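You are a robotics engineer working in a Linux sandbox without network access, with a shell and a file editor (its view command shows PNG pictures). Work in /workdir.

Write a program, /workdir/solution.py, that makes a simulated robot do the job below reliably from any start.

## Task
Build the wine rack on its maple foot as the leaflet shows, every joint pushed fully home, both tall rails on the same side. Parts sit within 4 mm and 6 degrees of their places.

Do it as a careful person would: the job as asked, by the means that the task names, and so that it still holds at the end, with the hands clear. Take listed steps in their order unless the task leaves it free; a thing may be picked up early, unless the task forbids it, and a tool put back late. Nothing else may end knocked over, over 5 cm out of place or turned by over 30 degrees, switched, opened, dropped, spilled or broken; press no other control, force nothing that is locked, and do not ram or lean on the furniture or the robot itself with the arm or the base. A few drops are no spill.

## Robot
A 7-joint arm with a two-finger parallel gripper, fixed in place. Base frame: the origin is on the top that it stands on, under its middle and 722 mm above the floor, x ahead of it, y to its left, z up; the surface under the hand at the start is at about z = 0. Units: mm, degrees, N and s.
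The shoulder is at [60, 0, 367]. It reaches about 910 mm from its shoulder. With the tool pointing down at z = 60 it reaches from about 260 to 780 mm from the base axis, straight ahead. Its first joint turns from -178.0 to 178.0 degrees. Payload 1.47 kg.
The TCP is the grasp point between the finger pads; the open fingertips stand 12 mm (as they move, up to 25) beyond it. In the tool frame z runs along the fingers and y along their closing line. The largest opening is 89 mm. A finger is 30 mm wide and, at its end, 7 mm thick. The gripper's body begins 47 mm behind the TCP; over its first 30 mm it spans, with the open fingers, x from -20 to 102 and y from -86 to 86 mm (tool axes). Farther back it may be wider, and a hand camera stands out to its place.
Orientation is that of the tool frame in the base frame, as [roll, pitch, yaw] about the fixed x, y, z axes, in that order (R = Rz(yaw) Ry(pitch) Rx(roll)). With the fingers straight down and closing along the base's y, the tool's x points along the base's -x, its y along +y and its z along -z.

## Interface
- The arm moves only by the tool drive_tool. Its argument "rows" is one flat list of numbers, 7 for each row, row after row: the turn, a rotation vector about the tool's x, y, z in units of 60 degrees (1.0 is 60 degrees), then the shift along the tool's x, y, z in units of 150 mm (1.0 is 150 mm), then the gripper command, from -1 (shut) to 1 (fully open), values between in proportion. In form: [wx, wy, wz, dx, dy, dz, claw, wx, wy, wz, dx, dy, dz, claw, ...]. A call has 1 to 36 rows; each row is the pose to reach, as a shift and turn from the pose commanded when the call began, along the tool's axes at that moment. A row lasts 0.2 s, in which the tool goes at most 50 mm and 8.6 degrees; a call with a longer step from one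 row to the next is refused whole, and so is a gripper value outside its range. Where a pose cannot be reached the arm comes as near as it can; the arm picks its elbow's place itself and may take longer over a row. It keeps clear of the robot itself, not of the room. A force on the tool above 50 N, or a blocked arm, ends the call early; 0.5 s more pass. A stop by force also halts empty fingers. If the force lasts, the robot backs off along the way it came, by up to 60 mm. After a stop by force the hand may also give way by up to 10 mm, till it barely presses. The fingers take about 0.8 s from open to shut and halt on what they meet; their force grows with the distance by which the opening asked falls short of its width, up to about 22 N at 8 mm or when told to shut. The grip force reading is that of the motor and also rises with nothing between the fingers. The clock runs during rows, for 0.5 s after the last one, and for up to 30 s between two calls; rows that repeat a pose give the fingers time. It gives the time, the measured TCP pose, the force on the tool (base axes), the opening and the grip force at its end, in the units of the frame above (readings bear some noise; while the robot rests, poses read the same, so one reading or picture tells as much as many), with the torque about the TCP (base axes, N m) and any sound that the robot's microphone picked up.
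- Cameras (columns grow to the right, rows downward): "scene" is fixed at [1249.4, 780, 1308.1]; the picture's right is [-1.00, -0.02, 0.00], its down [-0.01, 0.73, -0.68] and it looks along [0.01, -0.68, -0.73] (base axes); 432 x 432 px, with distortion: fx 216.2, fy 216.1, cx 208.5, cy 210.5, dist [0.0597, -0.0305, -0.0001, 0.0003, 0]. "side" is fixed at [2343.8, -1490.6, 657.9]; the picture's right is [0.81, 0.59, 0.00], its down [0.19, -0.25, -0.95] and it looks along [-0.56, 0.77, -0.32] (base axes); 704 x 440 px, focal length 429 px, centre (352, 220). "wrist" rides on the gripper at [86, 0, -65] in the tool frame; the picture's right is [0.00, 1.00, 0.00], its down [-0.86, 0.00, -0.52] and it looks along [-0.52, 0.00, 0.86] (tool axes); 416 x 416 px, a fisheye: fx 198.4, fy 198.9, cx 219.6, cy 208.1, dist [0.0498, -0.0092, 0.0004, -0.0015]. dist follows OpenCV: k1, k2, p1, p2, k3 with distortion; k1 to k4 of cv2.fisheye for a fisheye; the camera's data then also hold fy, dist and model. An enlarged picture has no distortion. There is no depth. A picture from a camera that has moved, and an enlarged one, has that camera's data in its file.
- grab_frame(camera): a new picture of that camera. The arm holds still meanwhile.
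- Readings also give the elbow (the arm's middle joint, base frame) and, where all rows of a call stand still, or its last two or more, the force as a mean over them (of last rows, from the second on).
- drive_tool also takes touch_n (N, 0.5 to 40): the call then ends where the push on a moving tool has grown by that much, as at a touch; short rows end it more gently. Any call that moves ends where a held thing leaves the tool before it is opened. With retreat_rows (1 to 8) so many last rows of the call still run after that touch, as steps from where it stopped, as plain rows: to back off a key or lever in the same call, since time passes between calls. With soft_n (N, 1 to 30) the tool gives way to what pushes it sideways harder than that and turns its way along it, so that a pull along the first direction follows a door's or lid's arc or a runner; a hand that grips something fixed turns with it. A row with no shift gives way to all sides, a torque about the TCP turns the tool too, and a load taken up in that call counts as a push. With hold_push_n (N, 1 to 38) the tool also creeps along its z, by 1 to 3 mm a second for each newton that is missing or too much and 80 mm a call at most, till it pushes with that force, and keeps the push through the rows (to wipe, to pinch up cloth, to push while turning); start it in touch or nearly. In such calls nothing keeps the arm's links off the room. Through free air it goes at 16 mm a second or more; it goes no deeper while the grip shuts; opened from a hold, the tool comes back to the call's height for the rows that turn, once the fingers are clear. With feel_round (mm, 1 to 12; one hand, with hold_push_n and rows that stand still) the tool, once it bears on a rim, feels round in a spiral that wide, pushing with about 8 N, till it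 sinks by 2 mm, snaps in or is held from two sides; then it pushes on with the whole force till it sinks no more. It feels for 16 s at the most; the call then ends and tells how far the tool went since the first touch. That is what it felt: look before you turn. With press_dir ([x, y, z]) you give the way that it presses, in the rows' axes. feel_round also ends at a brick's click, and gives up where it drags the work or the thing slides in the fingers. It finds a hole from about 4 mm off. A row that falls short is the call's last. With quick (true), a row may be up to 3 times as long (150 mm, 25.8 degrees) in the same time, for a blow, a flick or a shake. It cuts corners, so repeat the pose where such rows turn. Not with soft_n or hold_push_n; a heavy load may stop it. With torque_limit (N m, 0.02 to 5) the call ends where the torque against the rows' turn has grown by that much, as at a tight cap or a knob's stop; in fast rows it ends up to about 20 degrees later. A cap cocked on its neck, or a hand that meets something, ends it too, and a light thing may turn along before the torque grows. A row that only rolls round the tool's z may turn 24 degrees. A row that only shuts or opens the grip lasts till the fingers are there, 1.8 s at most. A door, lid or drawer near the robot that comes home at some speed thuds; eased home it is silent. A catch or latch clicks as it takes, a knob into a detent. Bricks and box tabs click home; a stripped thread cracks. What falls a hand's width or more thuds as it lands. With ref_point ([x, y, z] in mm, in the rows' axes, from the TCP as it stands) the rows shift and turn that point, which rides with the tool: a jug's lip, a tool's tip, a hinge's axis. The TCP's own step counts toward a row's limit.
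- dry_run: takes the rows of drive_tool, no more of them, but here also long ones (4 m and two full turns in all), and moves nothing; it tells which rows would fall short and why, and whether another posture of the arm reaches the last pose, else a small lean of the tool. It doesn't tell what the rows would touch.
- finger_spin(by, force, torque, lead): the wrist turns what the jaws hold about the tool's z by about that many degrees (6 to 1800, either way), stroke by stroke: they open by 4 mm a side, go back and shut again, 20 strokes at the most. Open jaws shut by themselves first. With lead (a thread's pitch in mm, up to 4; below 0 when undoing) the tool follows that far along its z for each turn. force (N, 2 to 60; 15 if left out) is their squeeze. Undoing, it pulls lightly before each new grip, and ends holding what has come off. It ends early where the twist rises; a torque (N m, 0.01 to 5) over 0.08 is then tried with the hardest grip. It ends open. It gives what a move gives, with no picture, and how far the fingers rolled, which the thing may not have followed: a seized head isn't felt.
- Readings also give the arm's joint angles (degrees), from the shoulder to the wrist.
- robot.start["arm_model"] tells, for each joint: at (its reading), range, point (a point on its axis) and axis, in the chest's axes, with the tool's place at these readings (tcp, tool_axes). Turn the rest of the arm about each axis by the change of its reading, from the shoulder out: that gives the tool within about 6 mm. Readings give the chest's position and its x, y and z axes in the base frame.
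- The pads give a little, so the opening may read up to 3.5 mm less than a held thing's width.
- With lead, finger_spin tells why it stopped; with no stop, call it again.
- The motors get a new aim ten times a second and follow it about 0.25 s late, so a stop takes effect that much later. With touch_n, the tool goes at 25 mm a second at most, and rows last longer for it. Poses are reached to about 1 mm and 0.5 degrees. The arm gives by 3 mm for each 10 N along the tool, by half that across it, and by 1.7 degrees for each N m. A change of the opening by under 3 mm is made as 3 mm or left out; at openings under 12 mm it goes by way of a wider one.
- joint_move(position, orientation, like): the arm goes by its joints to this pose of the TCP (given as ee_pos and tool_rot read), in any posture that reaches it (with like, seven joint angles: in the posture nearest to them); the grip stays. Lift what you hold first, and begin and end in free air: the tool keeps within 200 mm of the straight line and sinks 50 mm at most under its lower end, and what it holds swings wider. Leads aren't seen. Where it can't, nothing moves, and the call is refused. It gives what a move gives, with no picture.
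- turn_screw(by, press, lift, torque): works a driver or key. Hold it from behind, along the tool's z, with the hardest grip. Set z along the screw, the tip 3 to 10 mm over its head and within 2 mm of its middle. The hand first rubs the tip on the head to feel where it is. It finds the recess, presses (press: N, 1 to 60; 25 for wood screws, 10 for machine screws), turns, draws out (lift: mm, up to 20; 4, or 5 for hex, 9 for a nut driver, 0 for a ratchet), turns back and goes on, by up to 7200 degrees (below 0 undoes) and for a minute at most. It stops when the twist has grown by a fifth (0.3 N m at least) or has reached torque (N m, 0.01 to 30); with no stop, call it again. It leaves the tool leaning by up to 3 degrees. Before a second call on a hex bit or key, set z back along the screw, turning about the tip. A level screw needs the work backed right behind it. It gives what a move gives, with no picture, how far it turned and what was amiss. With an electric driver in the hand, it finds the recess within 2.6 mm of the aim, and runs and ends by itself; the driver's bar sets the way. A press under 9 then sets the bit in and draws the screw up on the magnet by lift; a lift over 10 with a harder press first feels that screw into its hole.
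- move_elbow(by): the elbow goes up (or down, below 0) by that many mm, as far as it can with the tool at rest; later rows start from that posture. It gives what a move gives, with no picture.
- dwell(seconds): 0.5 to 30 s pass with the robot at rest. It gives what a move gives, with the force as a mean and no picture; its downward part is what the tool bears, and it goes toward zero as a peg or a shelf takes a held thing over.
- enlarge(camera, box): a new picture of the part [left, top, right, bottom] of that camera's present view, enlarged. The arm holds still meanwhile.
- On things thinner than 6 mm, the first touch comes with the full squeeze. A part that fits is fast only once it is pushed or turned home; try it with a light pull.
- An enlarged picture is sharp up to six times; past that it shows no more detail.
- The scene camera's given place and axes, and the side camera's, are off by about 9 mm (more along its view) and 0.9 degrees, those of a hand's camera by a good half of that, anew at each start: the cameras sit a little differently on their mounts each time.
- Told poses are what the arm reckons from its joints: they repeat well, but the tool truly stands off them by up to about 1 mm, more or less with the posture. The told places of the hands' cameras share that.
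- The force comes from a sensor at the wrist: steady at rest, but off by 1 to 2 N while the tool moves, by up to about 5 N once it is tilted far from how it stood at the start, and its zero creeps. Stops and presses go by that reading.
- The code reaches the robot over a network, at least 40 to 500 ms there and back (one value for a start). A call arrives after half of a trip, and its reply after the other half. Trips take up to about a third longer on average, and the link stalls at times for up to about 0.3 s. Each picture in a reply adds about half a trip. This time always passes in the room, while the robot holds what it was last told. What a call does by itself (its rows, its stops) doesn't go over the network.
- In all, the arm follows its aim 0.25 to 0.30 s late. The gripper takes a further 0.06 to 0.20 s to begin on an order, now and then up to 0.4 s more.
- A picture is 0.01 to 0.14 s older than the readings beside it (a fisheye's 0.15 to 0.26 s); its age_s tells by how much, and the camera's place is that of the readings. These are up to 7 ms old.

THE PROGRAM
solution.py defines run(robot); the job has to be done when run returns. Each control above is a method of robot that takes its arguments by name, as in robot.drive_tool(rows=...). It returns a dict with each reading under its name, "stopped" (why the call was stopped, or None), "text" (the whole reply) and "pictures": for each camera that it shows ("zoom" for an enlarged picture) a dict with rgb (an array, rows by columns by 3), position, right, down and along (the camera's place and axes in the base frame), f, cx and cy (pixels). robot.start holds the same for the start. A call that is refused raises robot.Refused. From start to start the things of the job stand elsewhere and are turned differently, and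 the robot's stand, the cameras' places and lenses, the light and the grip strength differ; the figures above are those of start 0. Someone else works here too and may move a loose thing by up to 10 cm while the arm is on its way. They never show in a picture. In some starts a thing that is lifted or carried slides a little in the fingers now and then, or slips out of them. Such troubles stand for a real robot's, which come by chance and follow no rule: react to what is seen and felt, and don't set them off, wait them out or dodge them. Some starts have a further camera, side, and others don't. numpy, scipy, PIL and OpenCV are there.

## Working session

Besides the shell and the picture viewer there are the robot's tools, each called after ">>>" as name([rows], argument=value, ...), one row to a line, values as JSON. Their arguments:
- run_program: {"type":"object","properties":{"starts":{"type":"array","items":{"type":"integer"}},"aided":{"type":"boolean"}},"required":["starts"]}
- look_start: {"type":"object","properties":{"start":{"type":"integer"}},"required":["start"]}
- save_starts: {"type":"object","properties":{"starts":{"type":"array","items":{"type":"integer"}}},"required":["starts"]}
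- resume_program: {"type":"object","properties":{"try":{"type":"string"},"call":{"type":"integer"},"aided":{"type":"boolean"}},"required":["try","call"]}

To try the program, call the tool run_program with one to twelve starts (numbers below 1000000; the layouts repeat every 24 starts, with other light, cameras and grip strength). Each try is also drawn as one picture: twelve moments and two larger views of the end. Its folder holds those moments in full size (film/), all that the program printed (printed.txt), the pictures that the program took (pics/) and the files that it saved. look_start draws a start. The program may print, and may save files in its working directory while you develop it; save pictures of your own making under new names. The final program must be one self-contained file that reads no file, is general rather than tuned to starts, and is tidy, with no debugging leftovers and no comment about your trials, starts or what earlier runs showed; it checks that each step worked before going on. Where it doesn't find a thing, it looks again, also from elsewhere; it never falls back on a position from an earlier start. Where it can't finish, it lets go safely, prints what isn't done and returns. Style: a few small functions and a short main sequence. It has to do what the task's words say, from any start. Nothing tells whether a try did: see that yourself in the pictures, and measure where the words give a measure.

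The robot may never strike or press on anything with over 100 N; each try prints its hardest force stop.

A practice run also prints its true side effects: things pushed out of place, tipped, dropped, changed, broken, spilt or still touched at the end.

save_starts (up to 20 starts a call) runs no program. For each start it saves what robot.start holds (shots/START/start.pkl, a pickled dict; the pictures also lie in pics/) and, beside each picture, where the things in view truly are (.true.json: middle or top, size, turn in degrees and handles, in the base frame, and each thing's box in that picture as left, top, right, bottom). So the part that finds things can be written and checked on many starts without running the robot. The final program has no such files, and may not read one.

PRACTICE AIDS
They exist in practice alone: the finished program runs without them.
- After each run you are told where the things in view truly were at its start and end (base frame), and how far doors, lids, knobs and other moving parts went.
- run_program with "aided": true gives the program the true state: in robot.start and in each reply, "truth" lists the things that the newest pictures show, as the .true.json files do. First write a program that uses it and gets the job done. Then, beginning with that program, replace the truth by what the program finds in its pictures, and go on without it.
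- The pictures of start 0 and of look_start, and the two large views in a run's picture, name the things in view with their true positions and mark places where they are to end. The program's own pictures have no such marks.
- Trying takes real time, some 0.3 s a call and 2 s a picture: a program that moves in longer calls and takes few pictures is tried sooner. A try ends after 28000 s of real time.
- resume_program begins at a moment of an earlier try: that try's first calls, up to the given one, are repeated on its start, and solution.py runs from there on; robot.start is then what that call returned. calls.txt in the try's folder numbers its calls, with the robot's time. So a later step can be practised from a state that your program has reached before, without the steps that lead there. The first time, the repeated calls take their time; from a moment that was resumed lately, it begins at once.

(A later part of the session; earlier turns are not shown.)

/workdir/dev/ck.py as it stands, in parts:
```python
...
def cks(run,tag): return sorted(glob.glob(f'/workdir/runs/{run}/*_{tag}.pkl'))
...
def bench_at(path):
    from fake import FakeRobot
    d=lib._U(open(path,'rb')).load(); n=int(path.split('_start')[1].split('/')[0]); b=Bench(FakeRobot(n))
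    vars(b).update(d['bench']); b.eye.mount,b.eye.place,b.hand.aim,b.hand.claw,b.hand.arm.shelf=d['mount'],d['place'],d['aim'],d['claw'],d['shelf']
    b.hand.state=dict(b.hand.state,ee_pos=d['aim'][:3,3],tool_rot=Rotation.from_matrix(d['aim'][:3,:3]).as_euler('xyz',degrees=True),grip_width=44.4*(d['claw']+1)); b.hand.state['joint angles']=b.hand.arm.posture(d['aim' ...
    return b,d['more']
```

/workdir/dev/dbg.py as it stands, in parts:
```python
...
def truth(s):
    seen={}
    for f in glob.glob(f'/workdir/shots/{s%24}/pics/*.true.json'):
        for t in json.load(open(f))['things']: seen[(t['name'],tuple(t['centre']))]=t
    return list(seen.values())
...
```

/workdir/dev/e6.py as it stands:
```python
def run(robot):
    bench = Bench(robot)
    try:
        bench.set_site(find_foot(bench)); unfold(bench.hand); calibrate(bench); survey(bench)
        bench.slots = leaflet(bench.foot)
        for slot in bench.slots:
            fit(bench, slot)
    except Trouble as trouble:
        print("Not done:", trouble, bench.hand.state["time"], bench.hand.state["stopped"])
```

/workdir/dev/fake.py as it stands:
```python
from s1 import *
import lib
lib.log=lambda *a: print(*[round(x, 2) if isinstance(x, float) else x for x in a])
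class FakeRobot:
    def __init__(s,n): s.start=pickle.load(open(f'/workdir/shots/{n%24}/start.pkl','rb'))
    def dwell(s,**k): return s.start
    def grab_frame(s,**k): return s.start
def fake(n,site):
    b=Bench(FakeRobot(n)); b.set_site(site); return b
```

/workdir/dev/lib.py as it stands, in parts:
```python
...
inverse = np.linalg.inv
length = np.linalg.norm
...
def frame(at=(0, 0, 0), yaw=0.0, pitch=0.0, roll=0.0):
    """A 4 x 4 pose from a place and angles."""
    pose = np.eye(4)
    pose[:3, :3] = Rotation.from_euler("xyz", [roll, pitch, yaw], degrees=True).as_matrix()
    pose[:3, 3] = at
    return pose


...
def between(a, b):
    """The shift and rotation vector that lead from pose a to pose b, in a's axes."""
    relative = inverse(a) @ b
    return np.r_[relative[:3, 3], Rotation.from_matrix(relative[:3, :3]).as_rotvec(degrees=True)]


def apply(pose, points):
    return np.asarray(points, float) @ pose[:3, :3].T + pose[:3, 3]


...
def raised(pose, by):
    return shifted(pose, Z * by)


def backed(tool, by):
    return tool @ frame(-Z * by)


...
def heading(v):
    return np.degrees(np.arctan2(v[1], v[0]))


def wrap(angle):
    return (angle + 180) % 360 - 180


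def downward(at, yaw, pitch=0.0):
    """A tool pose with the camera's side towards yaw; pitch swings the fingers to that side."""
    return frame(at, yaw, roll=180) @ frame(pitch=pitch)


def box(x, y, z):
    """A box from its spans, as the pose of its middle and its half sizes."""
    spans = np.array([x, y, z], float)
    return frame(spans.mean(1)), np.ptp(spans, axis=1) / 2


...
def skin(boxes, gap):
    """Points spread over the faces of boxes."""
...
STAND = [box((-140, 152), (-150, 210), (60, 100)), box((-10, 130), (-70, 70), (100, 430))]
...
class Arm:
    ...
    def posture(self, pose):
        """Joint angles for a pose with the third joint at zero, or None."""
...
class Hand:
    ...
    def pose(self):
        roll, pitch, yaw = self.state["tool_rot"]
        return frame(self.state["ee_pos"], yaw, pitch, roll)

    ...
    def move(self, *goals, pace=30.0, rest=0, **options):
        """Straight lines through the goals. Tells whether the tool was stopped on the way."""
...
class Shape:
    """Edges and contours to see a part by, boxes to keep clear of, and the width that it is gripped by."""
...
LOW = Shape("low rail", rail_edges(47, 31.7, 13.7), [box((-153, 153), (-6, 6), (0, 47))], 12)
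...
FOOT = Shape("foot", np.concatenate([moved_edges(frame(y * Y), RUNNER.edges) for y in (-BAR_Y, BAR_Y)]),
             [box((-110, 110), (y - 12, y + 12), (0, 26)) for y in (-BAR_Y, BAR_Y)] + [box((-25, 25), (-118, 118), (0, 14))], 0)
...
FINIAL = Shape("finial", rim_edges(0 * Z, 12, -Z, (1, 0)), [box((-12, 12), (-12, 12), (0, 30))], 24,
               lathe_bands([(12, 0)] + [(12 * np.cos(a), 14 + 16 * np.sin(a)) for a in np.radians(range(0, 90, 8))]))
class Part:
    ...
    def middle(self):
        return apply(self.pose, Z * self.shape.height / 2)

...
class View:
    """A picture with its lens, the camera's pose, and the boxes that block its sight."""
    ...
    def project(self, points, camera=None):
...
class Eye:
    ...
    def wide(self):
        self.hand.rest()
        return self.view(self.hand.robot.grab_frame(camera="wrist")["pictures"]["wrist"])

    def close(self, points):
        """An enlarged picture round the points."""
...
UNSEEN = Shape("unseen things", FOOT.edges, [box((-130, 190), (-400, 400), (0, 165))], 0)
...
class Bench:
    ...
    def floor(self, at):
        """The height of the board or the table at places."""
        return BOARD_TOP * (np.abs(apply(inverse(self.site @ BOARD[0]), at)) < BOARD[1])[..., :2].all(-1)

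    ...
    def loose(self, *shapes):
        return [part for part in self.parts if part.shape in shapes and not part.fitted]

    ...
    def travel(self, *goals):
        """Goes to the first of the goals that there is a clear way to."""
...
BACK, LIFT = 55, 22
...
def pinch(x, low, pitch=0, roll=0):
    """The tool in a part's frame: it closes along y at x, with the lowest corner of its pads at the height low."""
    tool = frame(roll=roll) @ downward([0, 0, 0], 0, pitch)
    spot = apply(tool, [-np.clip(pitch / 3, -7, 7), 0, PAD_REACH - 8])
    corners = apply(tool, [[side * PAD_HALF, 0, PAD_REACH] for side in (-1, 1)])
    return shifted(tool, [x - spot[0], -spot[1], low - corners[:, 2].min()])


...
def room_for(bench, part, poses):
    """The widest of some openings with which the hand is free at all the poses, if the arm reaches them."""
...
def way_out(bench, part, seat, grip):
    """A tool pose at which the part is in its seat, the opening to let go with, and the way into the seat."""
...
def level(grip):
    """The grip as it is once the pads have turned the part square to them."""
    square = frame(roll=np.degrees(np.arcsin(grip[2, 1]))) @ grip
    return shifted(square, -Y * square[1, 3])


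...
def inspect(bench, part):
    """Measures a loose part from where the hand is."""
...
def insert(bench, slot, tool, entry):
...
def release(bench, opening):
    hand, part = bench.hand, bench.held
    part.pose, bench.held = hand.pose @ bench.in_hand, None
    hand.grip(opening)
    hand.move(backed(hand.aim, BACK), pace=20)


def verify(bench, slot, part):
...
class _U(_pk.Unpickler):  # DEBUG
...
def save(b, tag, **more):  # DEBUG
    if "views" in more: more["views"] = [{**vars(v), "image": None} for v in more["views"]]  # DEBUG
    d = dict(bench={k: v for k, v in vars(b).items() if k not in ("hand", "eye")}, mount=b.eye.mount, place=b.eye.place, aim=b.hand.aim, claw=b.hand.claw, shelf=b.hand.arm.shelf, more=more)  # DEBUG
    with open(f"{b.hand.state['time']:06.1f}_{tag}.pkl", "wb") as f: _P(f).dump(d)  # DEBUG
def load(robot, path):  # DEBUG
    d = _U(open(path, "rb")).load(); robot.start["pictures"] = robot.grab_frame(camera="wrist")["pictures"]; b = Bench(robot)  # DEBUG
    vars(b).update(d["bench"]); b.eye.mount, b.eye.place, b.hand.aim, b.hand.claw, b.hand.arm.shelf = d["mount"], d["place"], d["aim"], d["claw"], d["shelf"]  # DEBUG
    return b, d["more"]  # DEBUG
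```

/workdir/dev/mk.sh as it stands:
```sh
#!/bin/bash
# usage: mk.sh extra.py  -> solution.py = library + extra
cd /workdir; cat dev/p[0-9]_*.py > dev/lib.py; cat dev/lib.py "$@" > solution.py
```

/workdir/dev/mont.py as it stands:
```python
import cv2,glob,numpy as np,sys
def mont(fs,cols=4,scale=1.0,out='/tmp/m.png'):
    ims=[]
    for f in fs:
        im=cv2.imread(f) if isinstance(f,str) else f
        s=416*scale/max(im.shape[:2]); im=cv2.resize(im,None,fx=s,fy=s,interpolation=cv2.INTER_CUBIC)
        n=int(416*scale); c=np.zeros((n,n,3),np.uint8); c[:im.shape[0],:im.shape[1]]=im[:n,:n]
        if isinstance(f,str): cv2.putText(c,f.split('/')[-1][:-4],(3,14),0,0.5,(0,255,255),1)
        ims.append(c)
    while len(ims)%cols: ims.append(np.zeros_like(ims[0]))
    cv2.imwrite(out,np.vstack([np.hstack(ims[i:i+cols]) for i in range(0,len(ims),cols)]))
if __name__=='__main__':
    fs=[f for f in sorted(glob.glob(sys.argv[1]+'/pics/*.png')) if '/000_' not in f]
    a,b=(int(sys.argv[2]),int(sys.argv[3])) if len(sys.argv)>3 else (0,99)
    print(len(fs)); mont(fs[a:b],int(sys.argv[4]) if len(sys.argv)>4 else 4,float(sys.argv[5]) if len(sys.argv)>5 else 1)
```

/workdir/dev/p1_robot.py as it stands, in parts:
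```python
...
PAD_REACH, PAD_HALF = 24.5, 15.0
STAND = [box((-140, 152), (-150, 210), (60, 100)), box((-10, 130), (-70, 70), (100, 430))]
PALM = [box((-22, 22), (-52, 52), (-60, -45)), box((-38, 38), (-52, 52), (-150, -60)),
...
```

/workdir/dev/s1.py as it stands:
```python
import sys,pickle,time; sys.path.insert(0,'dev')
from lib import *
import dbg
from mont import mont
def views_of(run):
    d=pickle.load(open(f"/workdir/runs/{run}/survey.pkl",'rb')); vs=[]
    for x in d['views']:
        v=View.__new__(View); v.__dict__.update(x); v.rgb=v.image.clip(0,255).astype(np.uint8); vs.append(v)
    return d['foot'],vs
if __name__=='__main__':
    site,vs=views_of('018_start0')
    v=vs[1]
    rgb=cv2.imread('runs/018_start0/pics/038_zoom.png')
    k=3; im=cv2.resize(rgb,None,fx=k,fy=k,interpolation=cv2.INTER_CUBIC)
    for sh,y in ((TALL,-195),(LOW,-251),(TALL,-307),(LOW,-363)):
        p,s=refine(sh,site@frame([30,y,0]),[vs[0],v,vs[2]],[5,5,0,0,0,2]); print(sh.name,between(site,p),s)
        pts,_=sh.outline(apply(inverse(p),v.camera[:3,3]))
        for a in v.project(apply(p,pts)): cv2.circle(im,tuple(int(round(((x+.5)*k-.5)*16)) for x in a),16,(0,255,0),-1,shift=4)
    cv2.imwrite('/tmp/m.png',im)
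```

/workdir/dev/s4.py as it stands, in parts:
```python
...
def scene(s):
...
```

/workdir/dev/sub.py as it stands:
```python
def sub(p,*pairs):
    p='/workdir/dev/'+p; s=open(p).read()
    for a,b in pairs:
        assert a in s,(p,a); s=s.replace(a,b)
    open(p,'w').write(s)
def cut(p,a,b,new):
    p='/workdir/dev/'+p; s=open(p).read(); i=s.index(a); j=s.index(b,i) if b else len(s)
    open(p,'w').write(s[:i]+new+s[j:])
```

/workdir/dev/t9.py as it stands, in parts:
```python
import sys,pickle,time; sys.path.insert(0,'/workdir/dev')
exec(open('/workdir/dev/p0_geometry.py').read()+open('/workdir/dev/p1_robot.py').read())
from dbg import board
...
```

```bash
cd /workdir/dev; python3 - <<'E'
from ck import *
b,m=bench_at(cks('032_start2','fit')[-1])
p=b.loose(LOW)[0]; p.pose[1,3]=-753
arm=b.hand.arm
for x in (0,-21,-42,-85,-127):
  for deep in (20,36):
    row=[]
    for pitch in (0,10,20,30,40,50):
        ok=None
        for roll in range(0,40,2):
            for yaw,sg in ((0,1),(0,-1)):
                t=p.pose@frame(yaw=yaw)@pinch(x,47-deep,pitch,sg*roll)
                if arm.posture(t) is not None: ok=sg*roll
            if ok is not None: break
        row.append(ok)
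    print(x,deep,row)
E
python3 - <<'E'
import cv2
a=cv2.imread('/workdir/runs/032_start2/pics/063_zoom.png'); b=cv2.imread('/workdir/runs/032_start2/pics/064_zoom.png'); c=cv2.imread('/workdir/runs/032_start2/pics/036_wrist.png')
import numpy as np
cv2.imwrite('/tmp/m.png',np.hstack([cv2.resize(x,(560,560),interpolation=cv2.INTER_CUBIC) for x in (a,b,c)]))
E
```

```text
0 20 [-30, -24, -22, -20, -22, -26]
0 36 [-30, -26, -22, -22, -24, -30]
-21 20 [-26, -22, -20, -18, -20, -24]
-21 36 [-28, -22, -20, -20, -22, -26]
-42 20 [-24, -20, -18, -16, -18, -22]
-42 36 [-24, -20, -18, -18, -20, -24]
-85 20 [-18, -16, -14, -14, -16, -20]
-85 36 [-20, -16, -14, -14, -16, -22]
-127 20 [-16, -12, -12, -12, -14, -20]
-127 36 [-16, -14, -12, -14, -16, -20]
```

View /tmp/m.png

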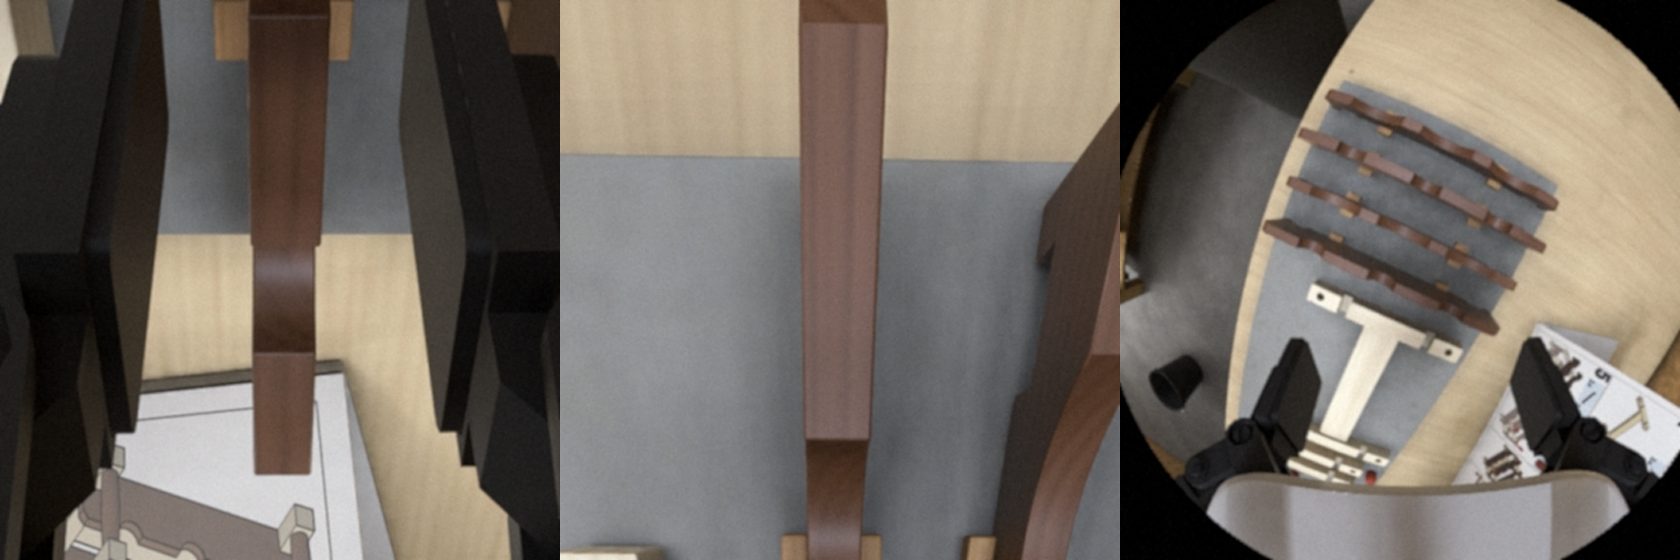

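```bash
cd /workdir/dev; cat > e9.py <<'E'
def run(robot):
    b,_=load(robot,'/workdir/runs/032_start2/0420.2_fit.pkl'); h=b.hand
    part=b.loose(LOW)[0]; slot=b.slots[9]
    grip=pinch(-42,47-20,30,-18); tool=part.pose@grip
    print(h.arm.posture(tool), room_for(b,part,[tool,backed(tool,BACK)]))
    h.grip(34); b.travel(backed(tool,BACK)); inspect(b,part); tool=part.pose@grip
    h.move(backed(tool,BACK-10)); print(h.move(tool,touch_n=6),between(tool,h.pose),h.force)
    b.eye.wide()
    h.grip(0); print('gripped',h.width,h.force,h.state['moment'],between(tool,h.pose)); b.eye.wide()
    for dz in (3,6,10,15,22):
        h.move(raised(tool,dz),pace=5); print(dz,h.width,h.force,h.state['moment'],h.state['stopped'])
    b.eye.wide()
    b.held,b.in_hand=part,inverse(level(grip))
    h.move(backed(raised(tool,22),BACK),pace=15)
    t,o,e=way_out(b,part,slot.seat,level(grip))
    insert(b,slot,t,e); release(b,o); verify(b,slot,part)
E
./mk.sh dev/e9.py
```

```text
(no output)
```

>>> resume_program(try="032_start2", call=267)

```text
start 2: the program ran to its end; ended at 478 s after 41 calls; force stops 0; side effects: none; picture: runs/033_start2/film.png
truly, at the start (base frame, mm): tall notched rail middle [375.0, -585.0, 45.0], turned 180.0 degrees; low scalloped rail middle [375.0, -641.0, 35.0], turned 180.0 degrees; notched maple runner middle [375.0, -200.0, 25.0], turned 90.0 degrees; tall notched rail middle [375.0, -697.0, 45.0], turned 180.0 degrees; low scalloped rail middle [375.0, -753.0, 35.0], turned 180.0 degrees; notched maple runner middle [375.0, -143.0, 25.0], turned 90.0 degrees; turned walnut post middle [480.0, -22.0, 89.0], turned 90.0 degrees; red finial middle [522.0, -10.0, 27.0], turned -174.0 degrees; turned walnut post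 middle [410.0, -22.0, 89.0], turned 90.0 degrees; red finial middle [239.0, -179.0, 27.0], turned 2.0 degrees; turned walnut post middle [340.0, -22.0, 89.0], turned 90.0 degrees; red finial middle [386.0, -71.0, 27.0], turned 140.0 degrees; turned walnut post middle [270.0, -22.0, 89.0], turned 90.0 degrees; red finial middle [281.0, 22.0, 15.0], turned -147.0 degrees; maple rack foot middle [345.0, -390.0, 25.0], turned 90.0 degrees; wine rack parts board middle [375.0, -390.0, 15.0], turned 90.0 degrees
truly, at the end (base frame, mm): tall notched rail middle [405.0, -388.0, 45.0], turned 90.0 degrees; low scalloped rail middle [285.0, -389.0, 35.0], turned 90.0 degrees; notched maple runner middle [346.0, -519.0, 146.0], turned -90.0 degrees; tall notched rail middle [405.0, -388.0, 166.0], turned -90.0 degrees; low scalloped rail middle [285.0, -389.0, 156.0], turned -90.0 degrees; notched maple runner middle [345.0, -258.0, 146.0], turned 90.0 degrees; turned walnut post middle [438.0, -518.0, 97.0], turned 31.0 degrees; red finial middle [522.0, -10.0, 27.0], turned -174.0 degrees; turned walnut post middle [437.0, -258.0, 97.0], turned 60.0 degrees; turned walnut post middle [252.0, -519.0, 97.0], turned 31.0 degrees; red finial middle [386.0, -71.0, 27.0], turned 140.0 degrees; turned walnut post middle [251.0, -258.0, 97.0], turned 31.0 degrees; red finial middle [281.0, 22.0, 15.0], turned -147.0 degrees; maple rack foot middle [345.0, -388.0, 25.0], turned 90.0 degrees; wine rack parts board middle [375.0, -390.0, 15.0], turned 90.0 degrees; wine rack leaflet middle [3.0, -417.0, 133.0], turned 101.0 degrees
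[ -74.62   78.9     0.     42.88   39.75   40.02 -106.45] 28
False [-0.04 -0.46  0.09  0.17 -0.02 -0.21] [ 0.3 -0.4  0.3]
gripped 13.1 [-2.4 12.7  5.1] [0.74, 0.05, -0.09] [ 0.69 -5.25 -0.43  1.34  0.03  0.84]
3 12.9 [-1.   9.6  0.6] [0.65, -0.02, -0.11] None
6 12.9 [ 0.5  5.4 -3.8] [0.55, -0.03, -0.12] None
10 12.9 [-0.7  9.4 -3.5] [0.59, 0.01, -0.11] None
15 12.0 [ 0.2 -0.6 -1. ] [0.06, 0.07, 0.06] None
22 12.0 [ 0.1 -0.6 -0.6] [0.09, 0.07, 0.06] None
```

```bash
cd /workdir/dev; ls ../runs/017_start21/pics ../runs/018_start0/pics | grep wrist.png | tr '\n' ' '; python3 - <<'E'
from ck import *
import json
for s in range(24):
    for t in dbg.truth(s):
        if 'finial' in t['name'] and t['centre'][2]==12: print(s,t['centre'],t['yaw'],'bearing',round(heading(np.array(t['centre'])-[60,0,0])), 'r',round(length(np.array(t['centre'][:2])-[60,0])))
b,m=bench_at(cks('032_start2','fit')[-1])
from s1 import views_of
site,vs=views_of('032_start2')
ims=[]
for v in (vs[4],vs[6]):
    im=cv2.resize(np.ascontiguousarray(v.rgb[:,:,::-1]),None,fx=2,fy=2,interpolation=cv2.INTER_CUBIC)
    for bx in STAND:
        pts=skin([bx],10); q=np.abs(apply(inverse(bx[0]),pts)); pts=pts[np.isclose(q,bx[1]).sum(1)>=2]
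        for a in v.project(pts): cv2.circle(im,tuple(int(x*2) for x in a),1,(0,255,0),-1)
    ims.append(im)
cv2.imwrite('/tmp/m.png',np.hstack(ims))
E
```

```text
000_wrist.png 002_wrist.png 004_wrist.png 031_wrist.png 035_wrist.png 039_wrist.png 042_wrist.png 046_wrist.png 050_wrist.png 054_wrist.png 000_wrist.png 002_wrist.png 004_wrist.png 013_wrist.png 019_wrist.png 025_wrist.png 031_wrist.png 037_wrist.png 041_wrist.png 046_wrist.png 050_wrist.png 053_wrist.png 057_wrist.png 061_wrist.png 0 [156.0, -116.0, 12.0] 25.0 bearing -50 r 151
10 [552.0, -322.0, 12.0] -75.0 bearing -33 r 588
13 [185.0, 20.0, 12.0] -91.0 bearing 9 r 127
16 [190.0, -194.0, 12.0] -106.0 bearing -56 r 234
17 [427.0, 34.0, 12.0] 169.0 bearing 5 r 369
18 [188.0, -101.0, 12.0] -118.0 bearing -38 r 163
20 [183.0, -11.0, 12.0] -64.0 bearing -5 r 123
21 [160.0, -110.0, 12.0] 165.0 bearing -48 r 149
23 [189.0, -173.0, 12.0] 81.0 bearing -53 r 216
```

View /tmp/m.png

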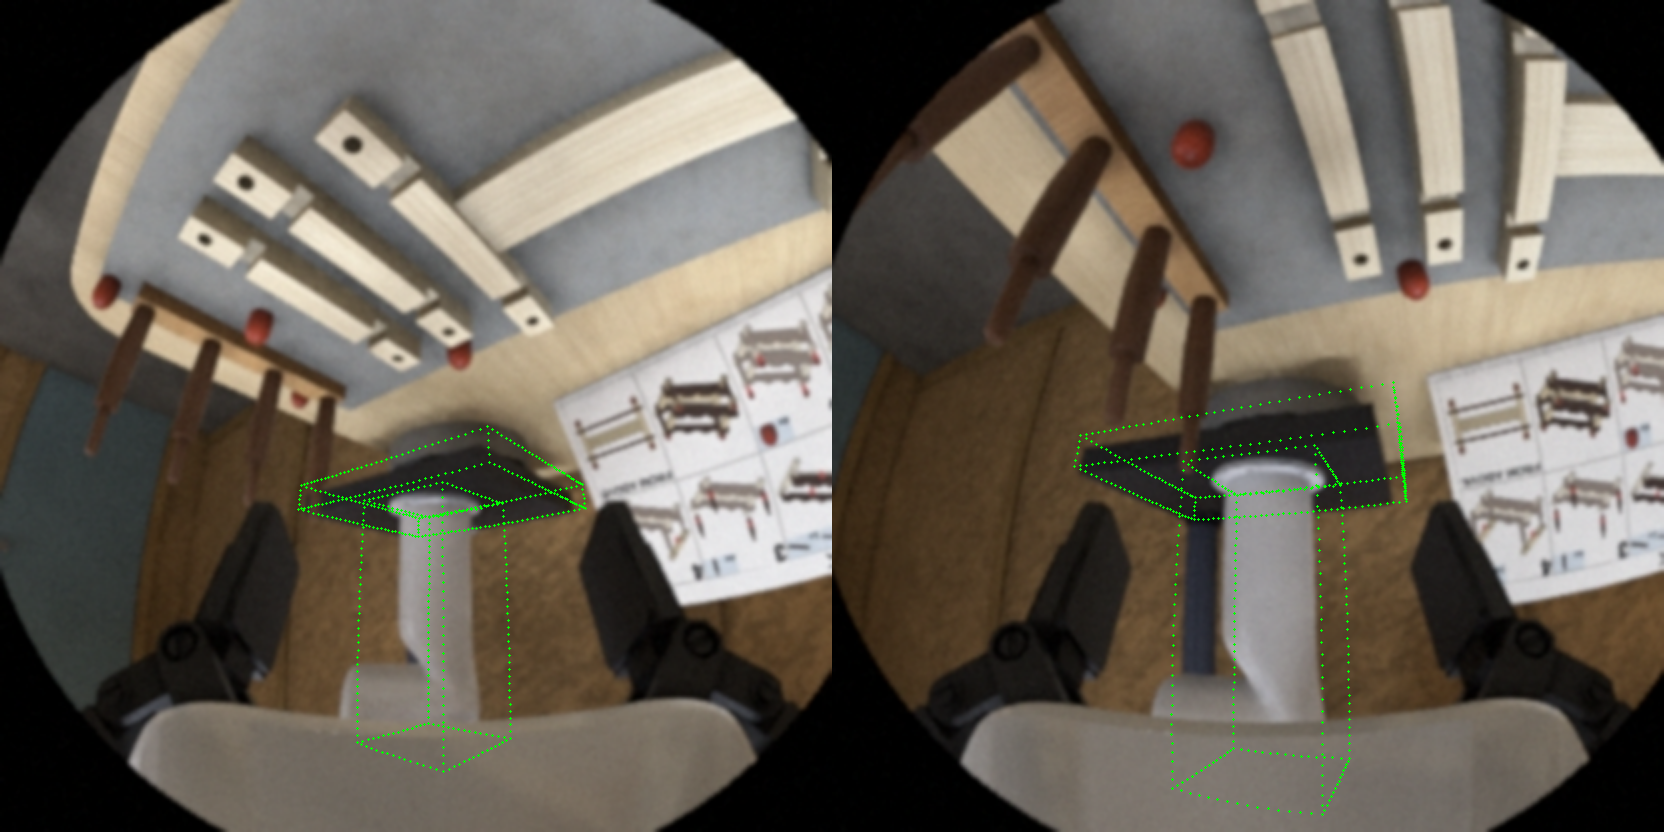

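```bash
cd /workdir/dev; cat > e9.py <<'E'
def run(robot):
    b,_=load(robot,'/workdir/runs/032_start2/0420.2_fit.pkl'); h=b.hand
    h.grip(89); vs=[]
    for at,yaw,pitch in (([330,-150,190],-25,-25),([330,130,190],20,-25),([230,-200,260],-45,-10),([330,0,130],0,-40)):
        try: b.travel(downward(at,yaw,pitch))
        except Trouble as t: print(at,t); continue
        vs+=[b.eye.wide(),b.eye.close([[150,-150,0],[150,150,100],[150,-150,100],[150,150,0]])]
    robot.enlarge(camera='scene',box=[360,230,432,302])
    save(b,'stand',views=vs)
E
./mk.sh dev/e9.py
```

```text
(no output)
```

>>> resume_program(try="032_start2", call=267)

```text
start 2: the program ran to its end; ended at 444 s after 17 calls; force stops 0; side effects: none; picture: runs/034_start2/film.png
truly, at the start (base frame, mm): tall notched rail middle [375.0, -585.0, 45.0], turned 180.0 degrees; low scalloped rail middle [375.0, -641.0, 35.0], turned 180.0 degrees; notched maple runner middle [375.0, -200.0, 25.0], turned 90.0 degrees; tall notched rail middle [375.0, -697.0, 45.0], turned 180.0 degrees; low scalloped rail middle [375.0, -753.0, 35.0], turned 180.0 degrees; notched maple runner middle [375.0, -143.0, 25.0], turned 90.0 degrees; turned walnut post middle [480.0, -22.0, 89.0], turned 90.0 degrees; red finial middle [522.0, -10.0, 27.0], turned -174.0 degrees; turned walnut post middle [410.0, -22.0, 89.0], turned 90.0 degrees; red finial middle [239.0, -179.0, 27.0], turned 2.0 degrees; turned walnut post middle [340.0, -22.0, 89.0], turned 90.0 degrees; red finial middle [386.0, -71.0, 27.0], turned 140.0 degrees; turned walnut post middle [270.0, -22.0, 89.0], turned 90.0 degrees; red finial middle [281.0, 22.0, 15.0], turned -147.0 degrees; maple rack foot middle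 [345.0, -390.0, 25.0], turned 90.0 degrees; wine rack parts board middle [375.0, -390.0, 15.0], turned 90.0 degrees
truly, at the end (base frame, mm): tall notched rail middle [405.0, -388.0, 45.0], turned 90.0 degrees; low scalloped rail middle [285.0, -388.0, 35.0], turned 90.0 degrees; notched maple runner middle [345.0, -518.0, 146.0], turned -90.0 degrees; tall notched rail middle [405.0, -388.0, 166.0], turned -90.0 degrees; low scalloped rail middle [375.0, -753.0, 35.0], turned 180.0 degrees; notched maple runner middle [344.0, -258.0, 146.0], turned 90.0 degrees; turned walnut post middle [438.0, -518.0, 97.0], turned 31.0 degrees; turned walnut post middle [437.0, -258.0, 97.0], turned 60.0 degrees; red finial middle [239.0, -179.0, 27.0], turned 2.0 degrees; turned walnut post middle [252.0, -518.0, 97.0], turned 30.0 degrees; red finial middle [386.0, -71.0, 27.0], turned 140.0 degrees; turned walnut post middle [251.0, -258.0, 97.0], turned 31.0 degrees; red finial middle [281.0, 22.0, 15.0], turned -147.0 degrees; wine rack parts board middle [375.0, -390.0, 15.0], turned 90.0 degrees; maple rack foot middle [345.0, -388.0, 25.0], turned 90.0 degrees
[230, -200, 260] there is no clear way
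```

```bash
cd /workdir/dev; ls ../runs/034_start2/pics | grep png; python3 - <<'E'
from ck import *
import glob
d=lib._U(open(cks('034_start2','stand')[0],'rb')).load()
fs=[f for f in sorted(glob.glob('/workdir/runs/034_start2/pics/*.png'),key=lambda f:int(f.split('/')[-1].split('_')[0])) if '/000_' not in f]
print(fs)
ims=[]
for x,f in zip(d['more']['views'],fs[1:]):
    v=View.__new__(View); v.__dict__.update(x); im=cv2.imread(f); k=620/im.shape[0]
    im=cv2.resize(im,None,fx=k,fy=k,interpolation=cv2.INTER_CUBIC); im=(255*(im/255.)**0.6).astype(np.uint8)
    for bx in STAND:
        pts=skin([bx],10); q=np.abs(apply(inverse(bx[0]),pts)); pts=pts[np.isclose(q,bx[1]).sum(1)>=2]
        for a in v.project(pts): cv2.circle(im,tuple(int(np.clip(x*k,-9999,9999)) for x in a),1,(0,255,0),-1)
    ims.append(im)
cv2.imwrite('/tmp/m.png',np.vstack([np.hstack(ims[0::2]),np.hstack(ims[1::2])]))
E
```

```text
308_zoom.png
309_wrist.png
315_wrist.png
316_zoom.png
319_wrist.png
320_zoom.png
323_wrist.png
324_zoom.png
326_zoom.png
['/workdir/runs/034_start2/pics/308_zoom.png', '/workdir/runs/034_start2/pics/309_wrist.png', '/workdir/runs/034_start2/pics/315_wrist.png', '/workdir/runs/034_start2/pics/316_zoom.png', '/workdir/runs/034_start2/pics/319_wrist.png', '/workdir/runs/034_start2/pics/320_zoom.png', '/workdir/runs/034_start2/pics/323_wrist.png', '/workdir/runs/034_start2/pics/324_zoom.png', '/workdir/runs/034_start2/pics/326_zoom.png']
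```

View /tmp/m.png

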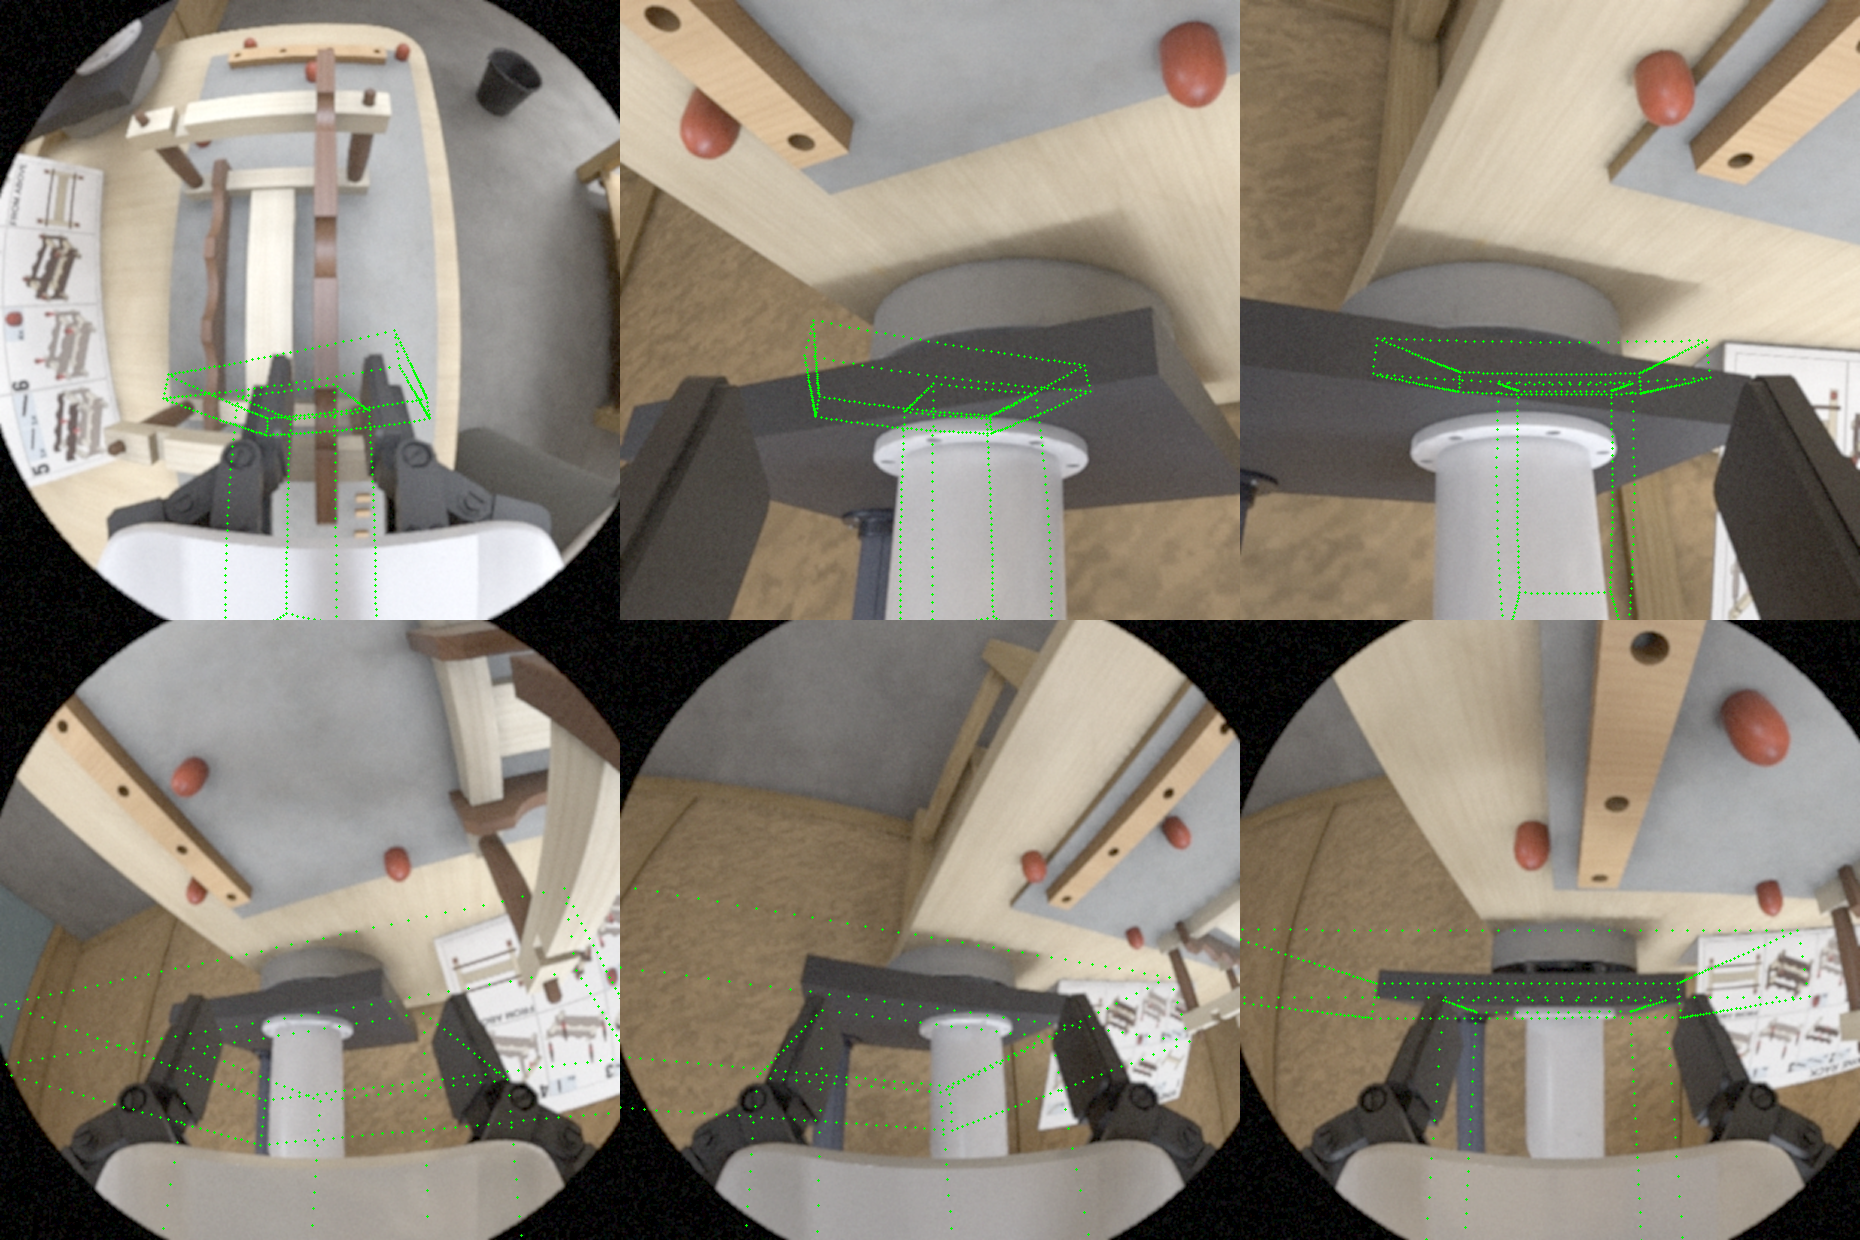

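```bash
cd /workdir/dev; python3 - <<'E'
from ck import *
import glob
d=lib._U(open(cks('034_start2','stand')[0],'rb')).load()
fs=[f for f in sorted(glob.glob('/workdir/runs/034_start2/pics/*.png'),key=lambda f:int(f.split('/')[-1].split('_')[0])) if '/000_' not in f]
vs=[]
for x,f in zip(d['more']['views'],fs[2:]):
    v=View.__new__(View); v.__dict__.update(x); v.im=cv2.imread(f); v.k=620/v.im.shape[0]; vs.append(v)
def tri(obs):
    r=least_squares(lambda p:np.concatenate([(vs[i].project(p)+.5)*vs[i].k-px for i,px in obs]),[130,0,80]); return r.x.round(1),np.abs(r.fun).max().round(1)
# right front corner (low, high); left front
print(tri([(1,(1152-620,308)),(4,(1690-1240,976-620)),(0,(381,967-620))]))
print(tri([(1,(1157-620,372)),(0,(384,994-620))]))
print(tri([(2,(808-620,955-620)),(4,(1380-1240,970-620))]))
print(tri([(2,(802-620,985-620)),(4,(1378-1240,997-620))]))
ims=[]
B=[box((-110,130),(-125,205),(70,100))]
for v in vs:
    k=v.k; im=cv2.resize(v.im,None,fx=k,fy=k,interpolation=cv2.INTER_CUBIC); im=(255*(im/255.)**0.6).astype(np.uint8)
    a=np.radians(np.arange(-90,91,4)); P=[np.c_[R*np.cos(a),R*np.sin(a),0*a] for R in (110,)]
    for bx in B:
        pts=skin([bx],10); q=np.abs(apply(inverse(bx[0]),pts)); P.append(pts[np.isclose(q,bx[1]).sum(1)>=2])
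    for a in v.project(np.concatenate(P)): cv2.circle(im,tuple(int(np.clip(x*k,-9999,9999)) for x in a),1,(0,255,0),-1)
    ims.append(im)
cv2.imwrite('/tmp/m.png',np.vstack([np.hstack(ims[0::2]),np.hstack(ims[1::2])]))
E
```

```text
(array([ 146.1, -131.4,   73.2]), np.float64(1.3))
(array([-343. ,  -20.8,  -84.3]), np.float64(1.2))
(array([138.3, 215. ,  70.3]), np.float64(0.3))
(array([134.5, 214.9, 102.3]), np.float64(1.3))
```

View /tmp/m.png

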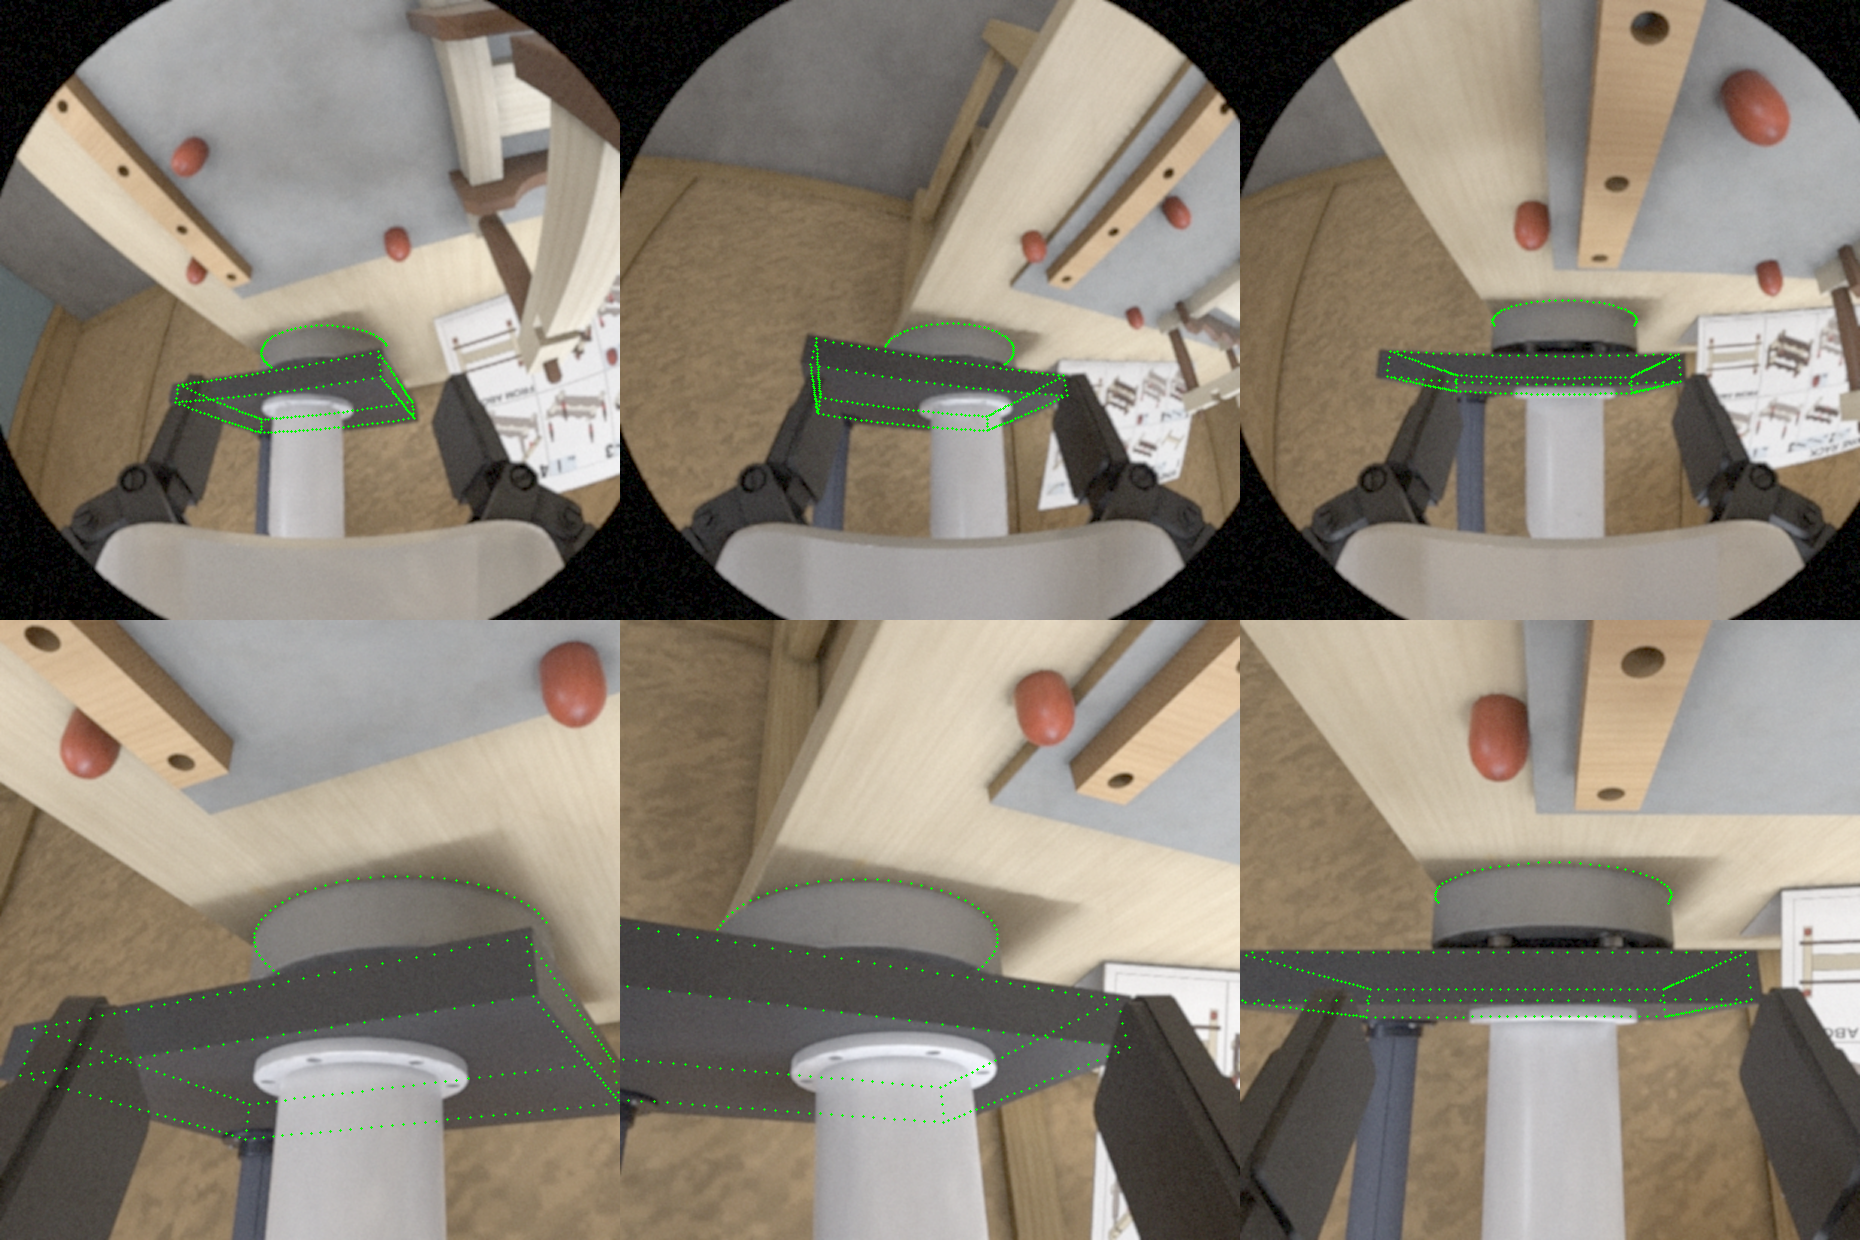

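```bash
cd /workdir/dev; python3 - <<'E'
from sub import *
sub('p1_robot.py',("STAND = [box((-140, 152), (-150, 210), (60, 100)), box((-10, 130), (-70, 70), (100, 430))]",
"STAND = [box((-110, 110), (-100, 100), (0, 68)), box((-130, 138), (-133, 218), (68, 101)), box((-10, 130), (-70, 70), (101, 430))]"))
E
./mk.sh dev/e6.py; python3 - <<'E'
from s4 import *
for s in (0,13,16,18,20,21,23,14,7):
    b=scene(s); b.parts=[p for p in b.parts if p.shape in (FOOT,FINIAL)]+[Part(UNSEEN,b.site)]
    b.parts[-1].shape=Shape('rack',FOOT.edges,[box((-110,110),(-153,153),(0,190))],0)
    p=min(b.loose(FINIAL),key=lambda p:length(p.middle-[60,0,0])); at=p.middle*[1,1,0]+Z*b.floor(p.middle)
    bearing=heading(at-[60,0,0]); print(s,p.middle.round(),p.upright,'axis rel',round(wrap(heading(p.pose[:3,2])-bearing)))
    for pitch in (-45,-30,-20,-10,0,10,20,30,45):
        row=''
        for yaw in range(-180,180,15):
            t=frame(at,bearing+yaw)@pinch(0,3,pitch)
            ik=all(b.hand.arm.posture(q) is not None for q in (t,backed(t,BACK)))
            row+='#' if ik and room_for(b,p,[t,backed(t,BACK)]) else '+' if ik else '.'
        print('   ',f'{pitch:4d}',row[:12],row[12],row[13:])
E
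```

```text
0 [ 156. -116.   12.] False axis rel 75
     -45 ....++++++++ + ++++++++...
     -30 ...........+ + +###++.....
     -20 ............ . ...........
     -10 ............ . ...........
       0 ............ . ...........
      10 ............ . ...........
      20 ............ . ...........
      30 ............ . ...........
      45 ............ . ...........
13 [185.  20.  12.] False axis rel -100
     -45 ....++++++++ + ++++++++...
     -30 .......+++++ # ##+++......
     -20 ............ . ...........
     -10 ............ . ...........
       0 ............ . ...........
      10 ............ . ...........
      20 ............ . ...........
      30 ............ . ...........
      45 ............ . ...........
16 [ 190. -194.   12.] False axis rel -50
     -45 ...+++++++++ + +++++++++..
     -30 .......+++++ + +++++++++..
     -20 ..........++ + ++++++.....
     -10 ............ . ...........
       0 ............ . ...........
      10 ............ . ...........
      20 ............ . ...........
      30 ............ . ...........
      45 ............ . ...........
18 [ 188. -101.   12.] False axis rel -80
     -45 ....++++++++ + ++++++++...
     -30 .........+++ + ###+++.....
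     -20 ............ + ##.........
     -10 ............ . ...........
       0 ............ . ...........
      10 ............ . ...........
      20 ............ . ...........
      30 ............ . ...........
      45 ............ . ...........
20 [183. -11.  12.] False axis rel -59
     -45 ....++++++++ + ++++++++...
     -30 ........++#+ + +##++......
     -20 ............ . ...........
     -10 ............ . ...........
       0 ............ . ...........
      10 ............ . ...........
      20 ............ . ...........
      30 ............ . ...........
      45 ............ . ...........
21 [ 160. -110.   12.] False axis rel -147
     -45 ....++++++++ + ++++++++...
     -30 ...........+ + +###++.....
     -20 ............ . ...........
     -10 ............ . ...........
       0 ............ . ...........
      10 ............ . ...........
      20 ............ . ...........
      30 ............ . ...........
      45 ............ . ...........
23 [ 189. -173.   12.] False axis rel 134
     -45 ...+++++++++ + +++++++++..
     -30 .......+++++ + ++++++++...
     -20 ...........+ + +++++......
     -10 ............ . ...........
       0 ............ . ...........
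      10 ............ . ...........
      20 ............ . ...........
      30 ............ . ...........
      45 ............ . ...........
14 [ 201. -234.   15.] True axis rel 59
     -45 ..++++++++++ + ++++++++++.
     -30 .....+++++++ + +++++++++..
     -20 .......+++++ + +++++++....
     -10 ............ . ...........
       0 ............ . ...........
      10 ............ . ...........
      20 ....++++.... . ......++...
      30 ............ . ...........
      45 ............ . ...........
7 [255.  58.  27.] True axis rel -17
     -45 ....++++++++ + ++++++++...
     -30 ........++++ + ######.....
     -20 ...........+ + ###........
     -10 ............ . ...........
       0 ............ . ...........
      10 ............ . ...........
      20 ............ . ...........
      30 ............ . ...........
      45 ............ . ...........
```

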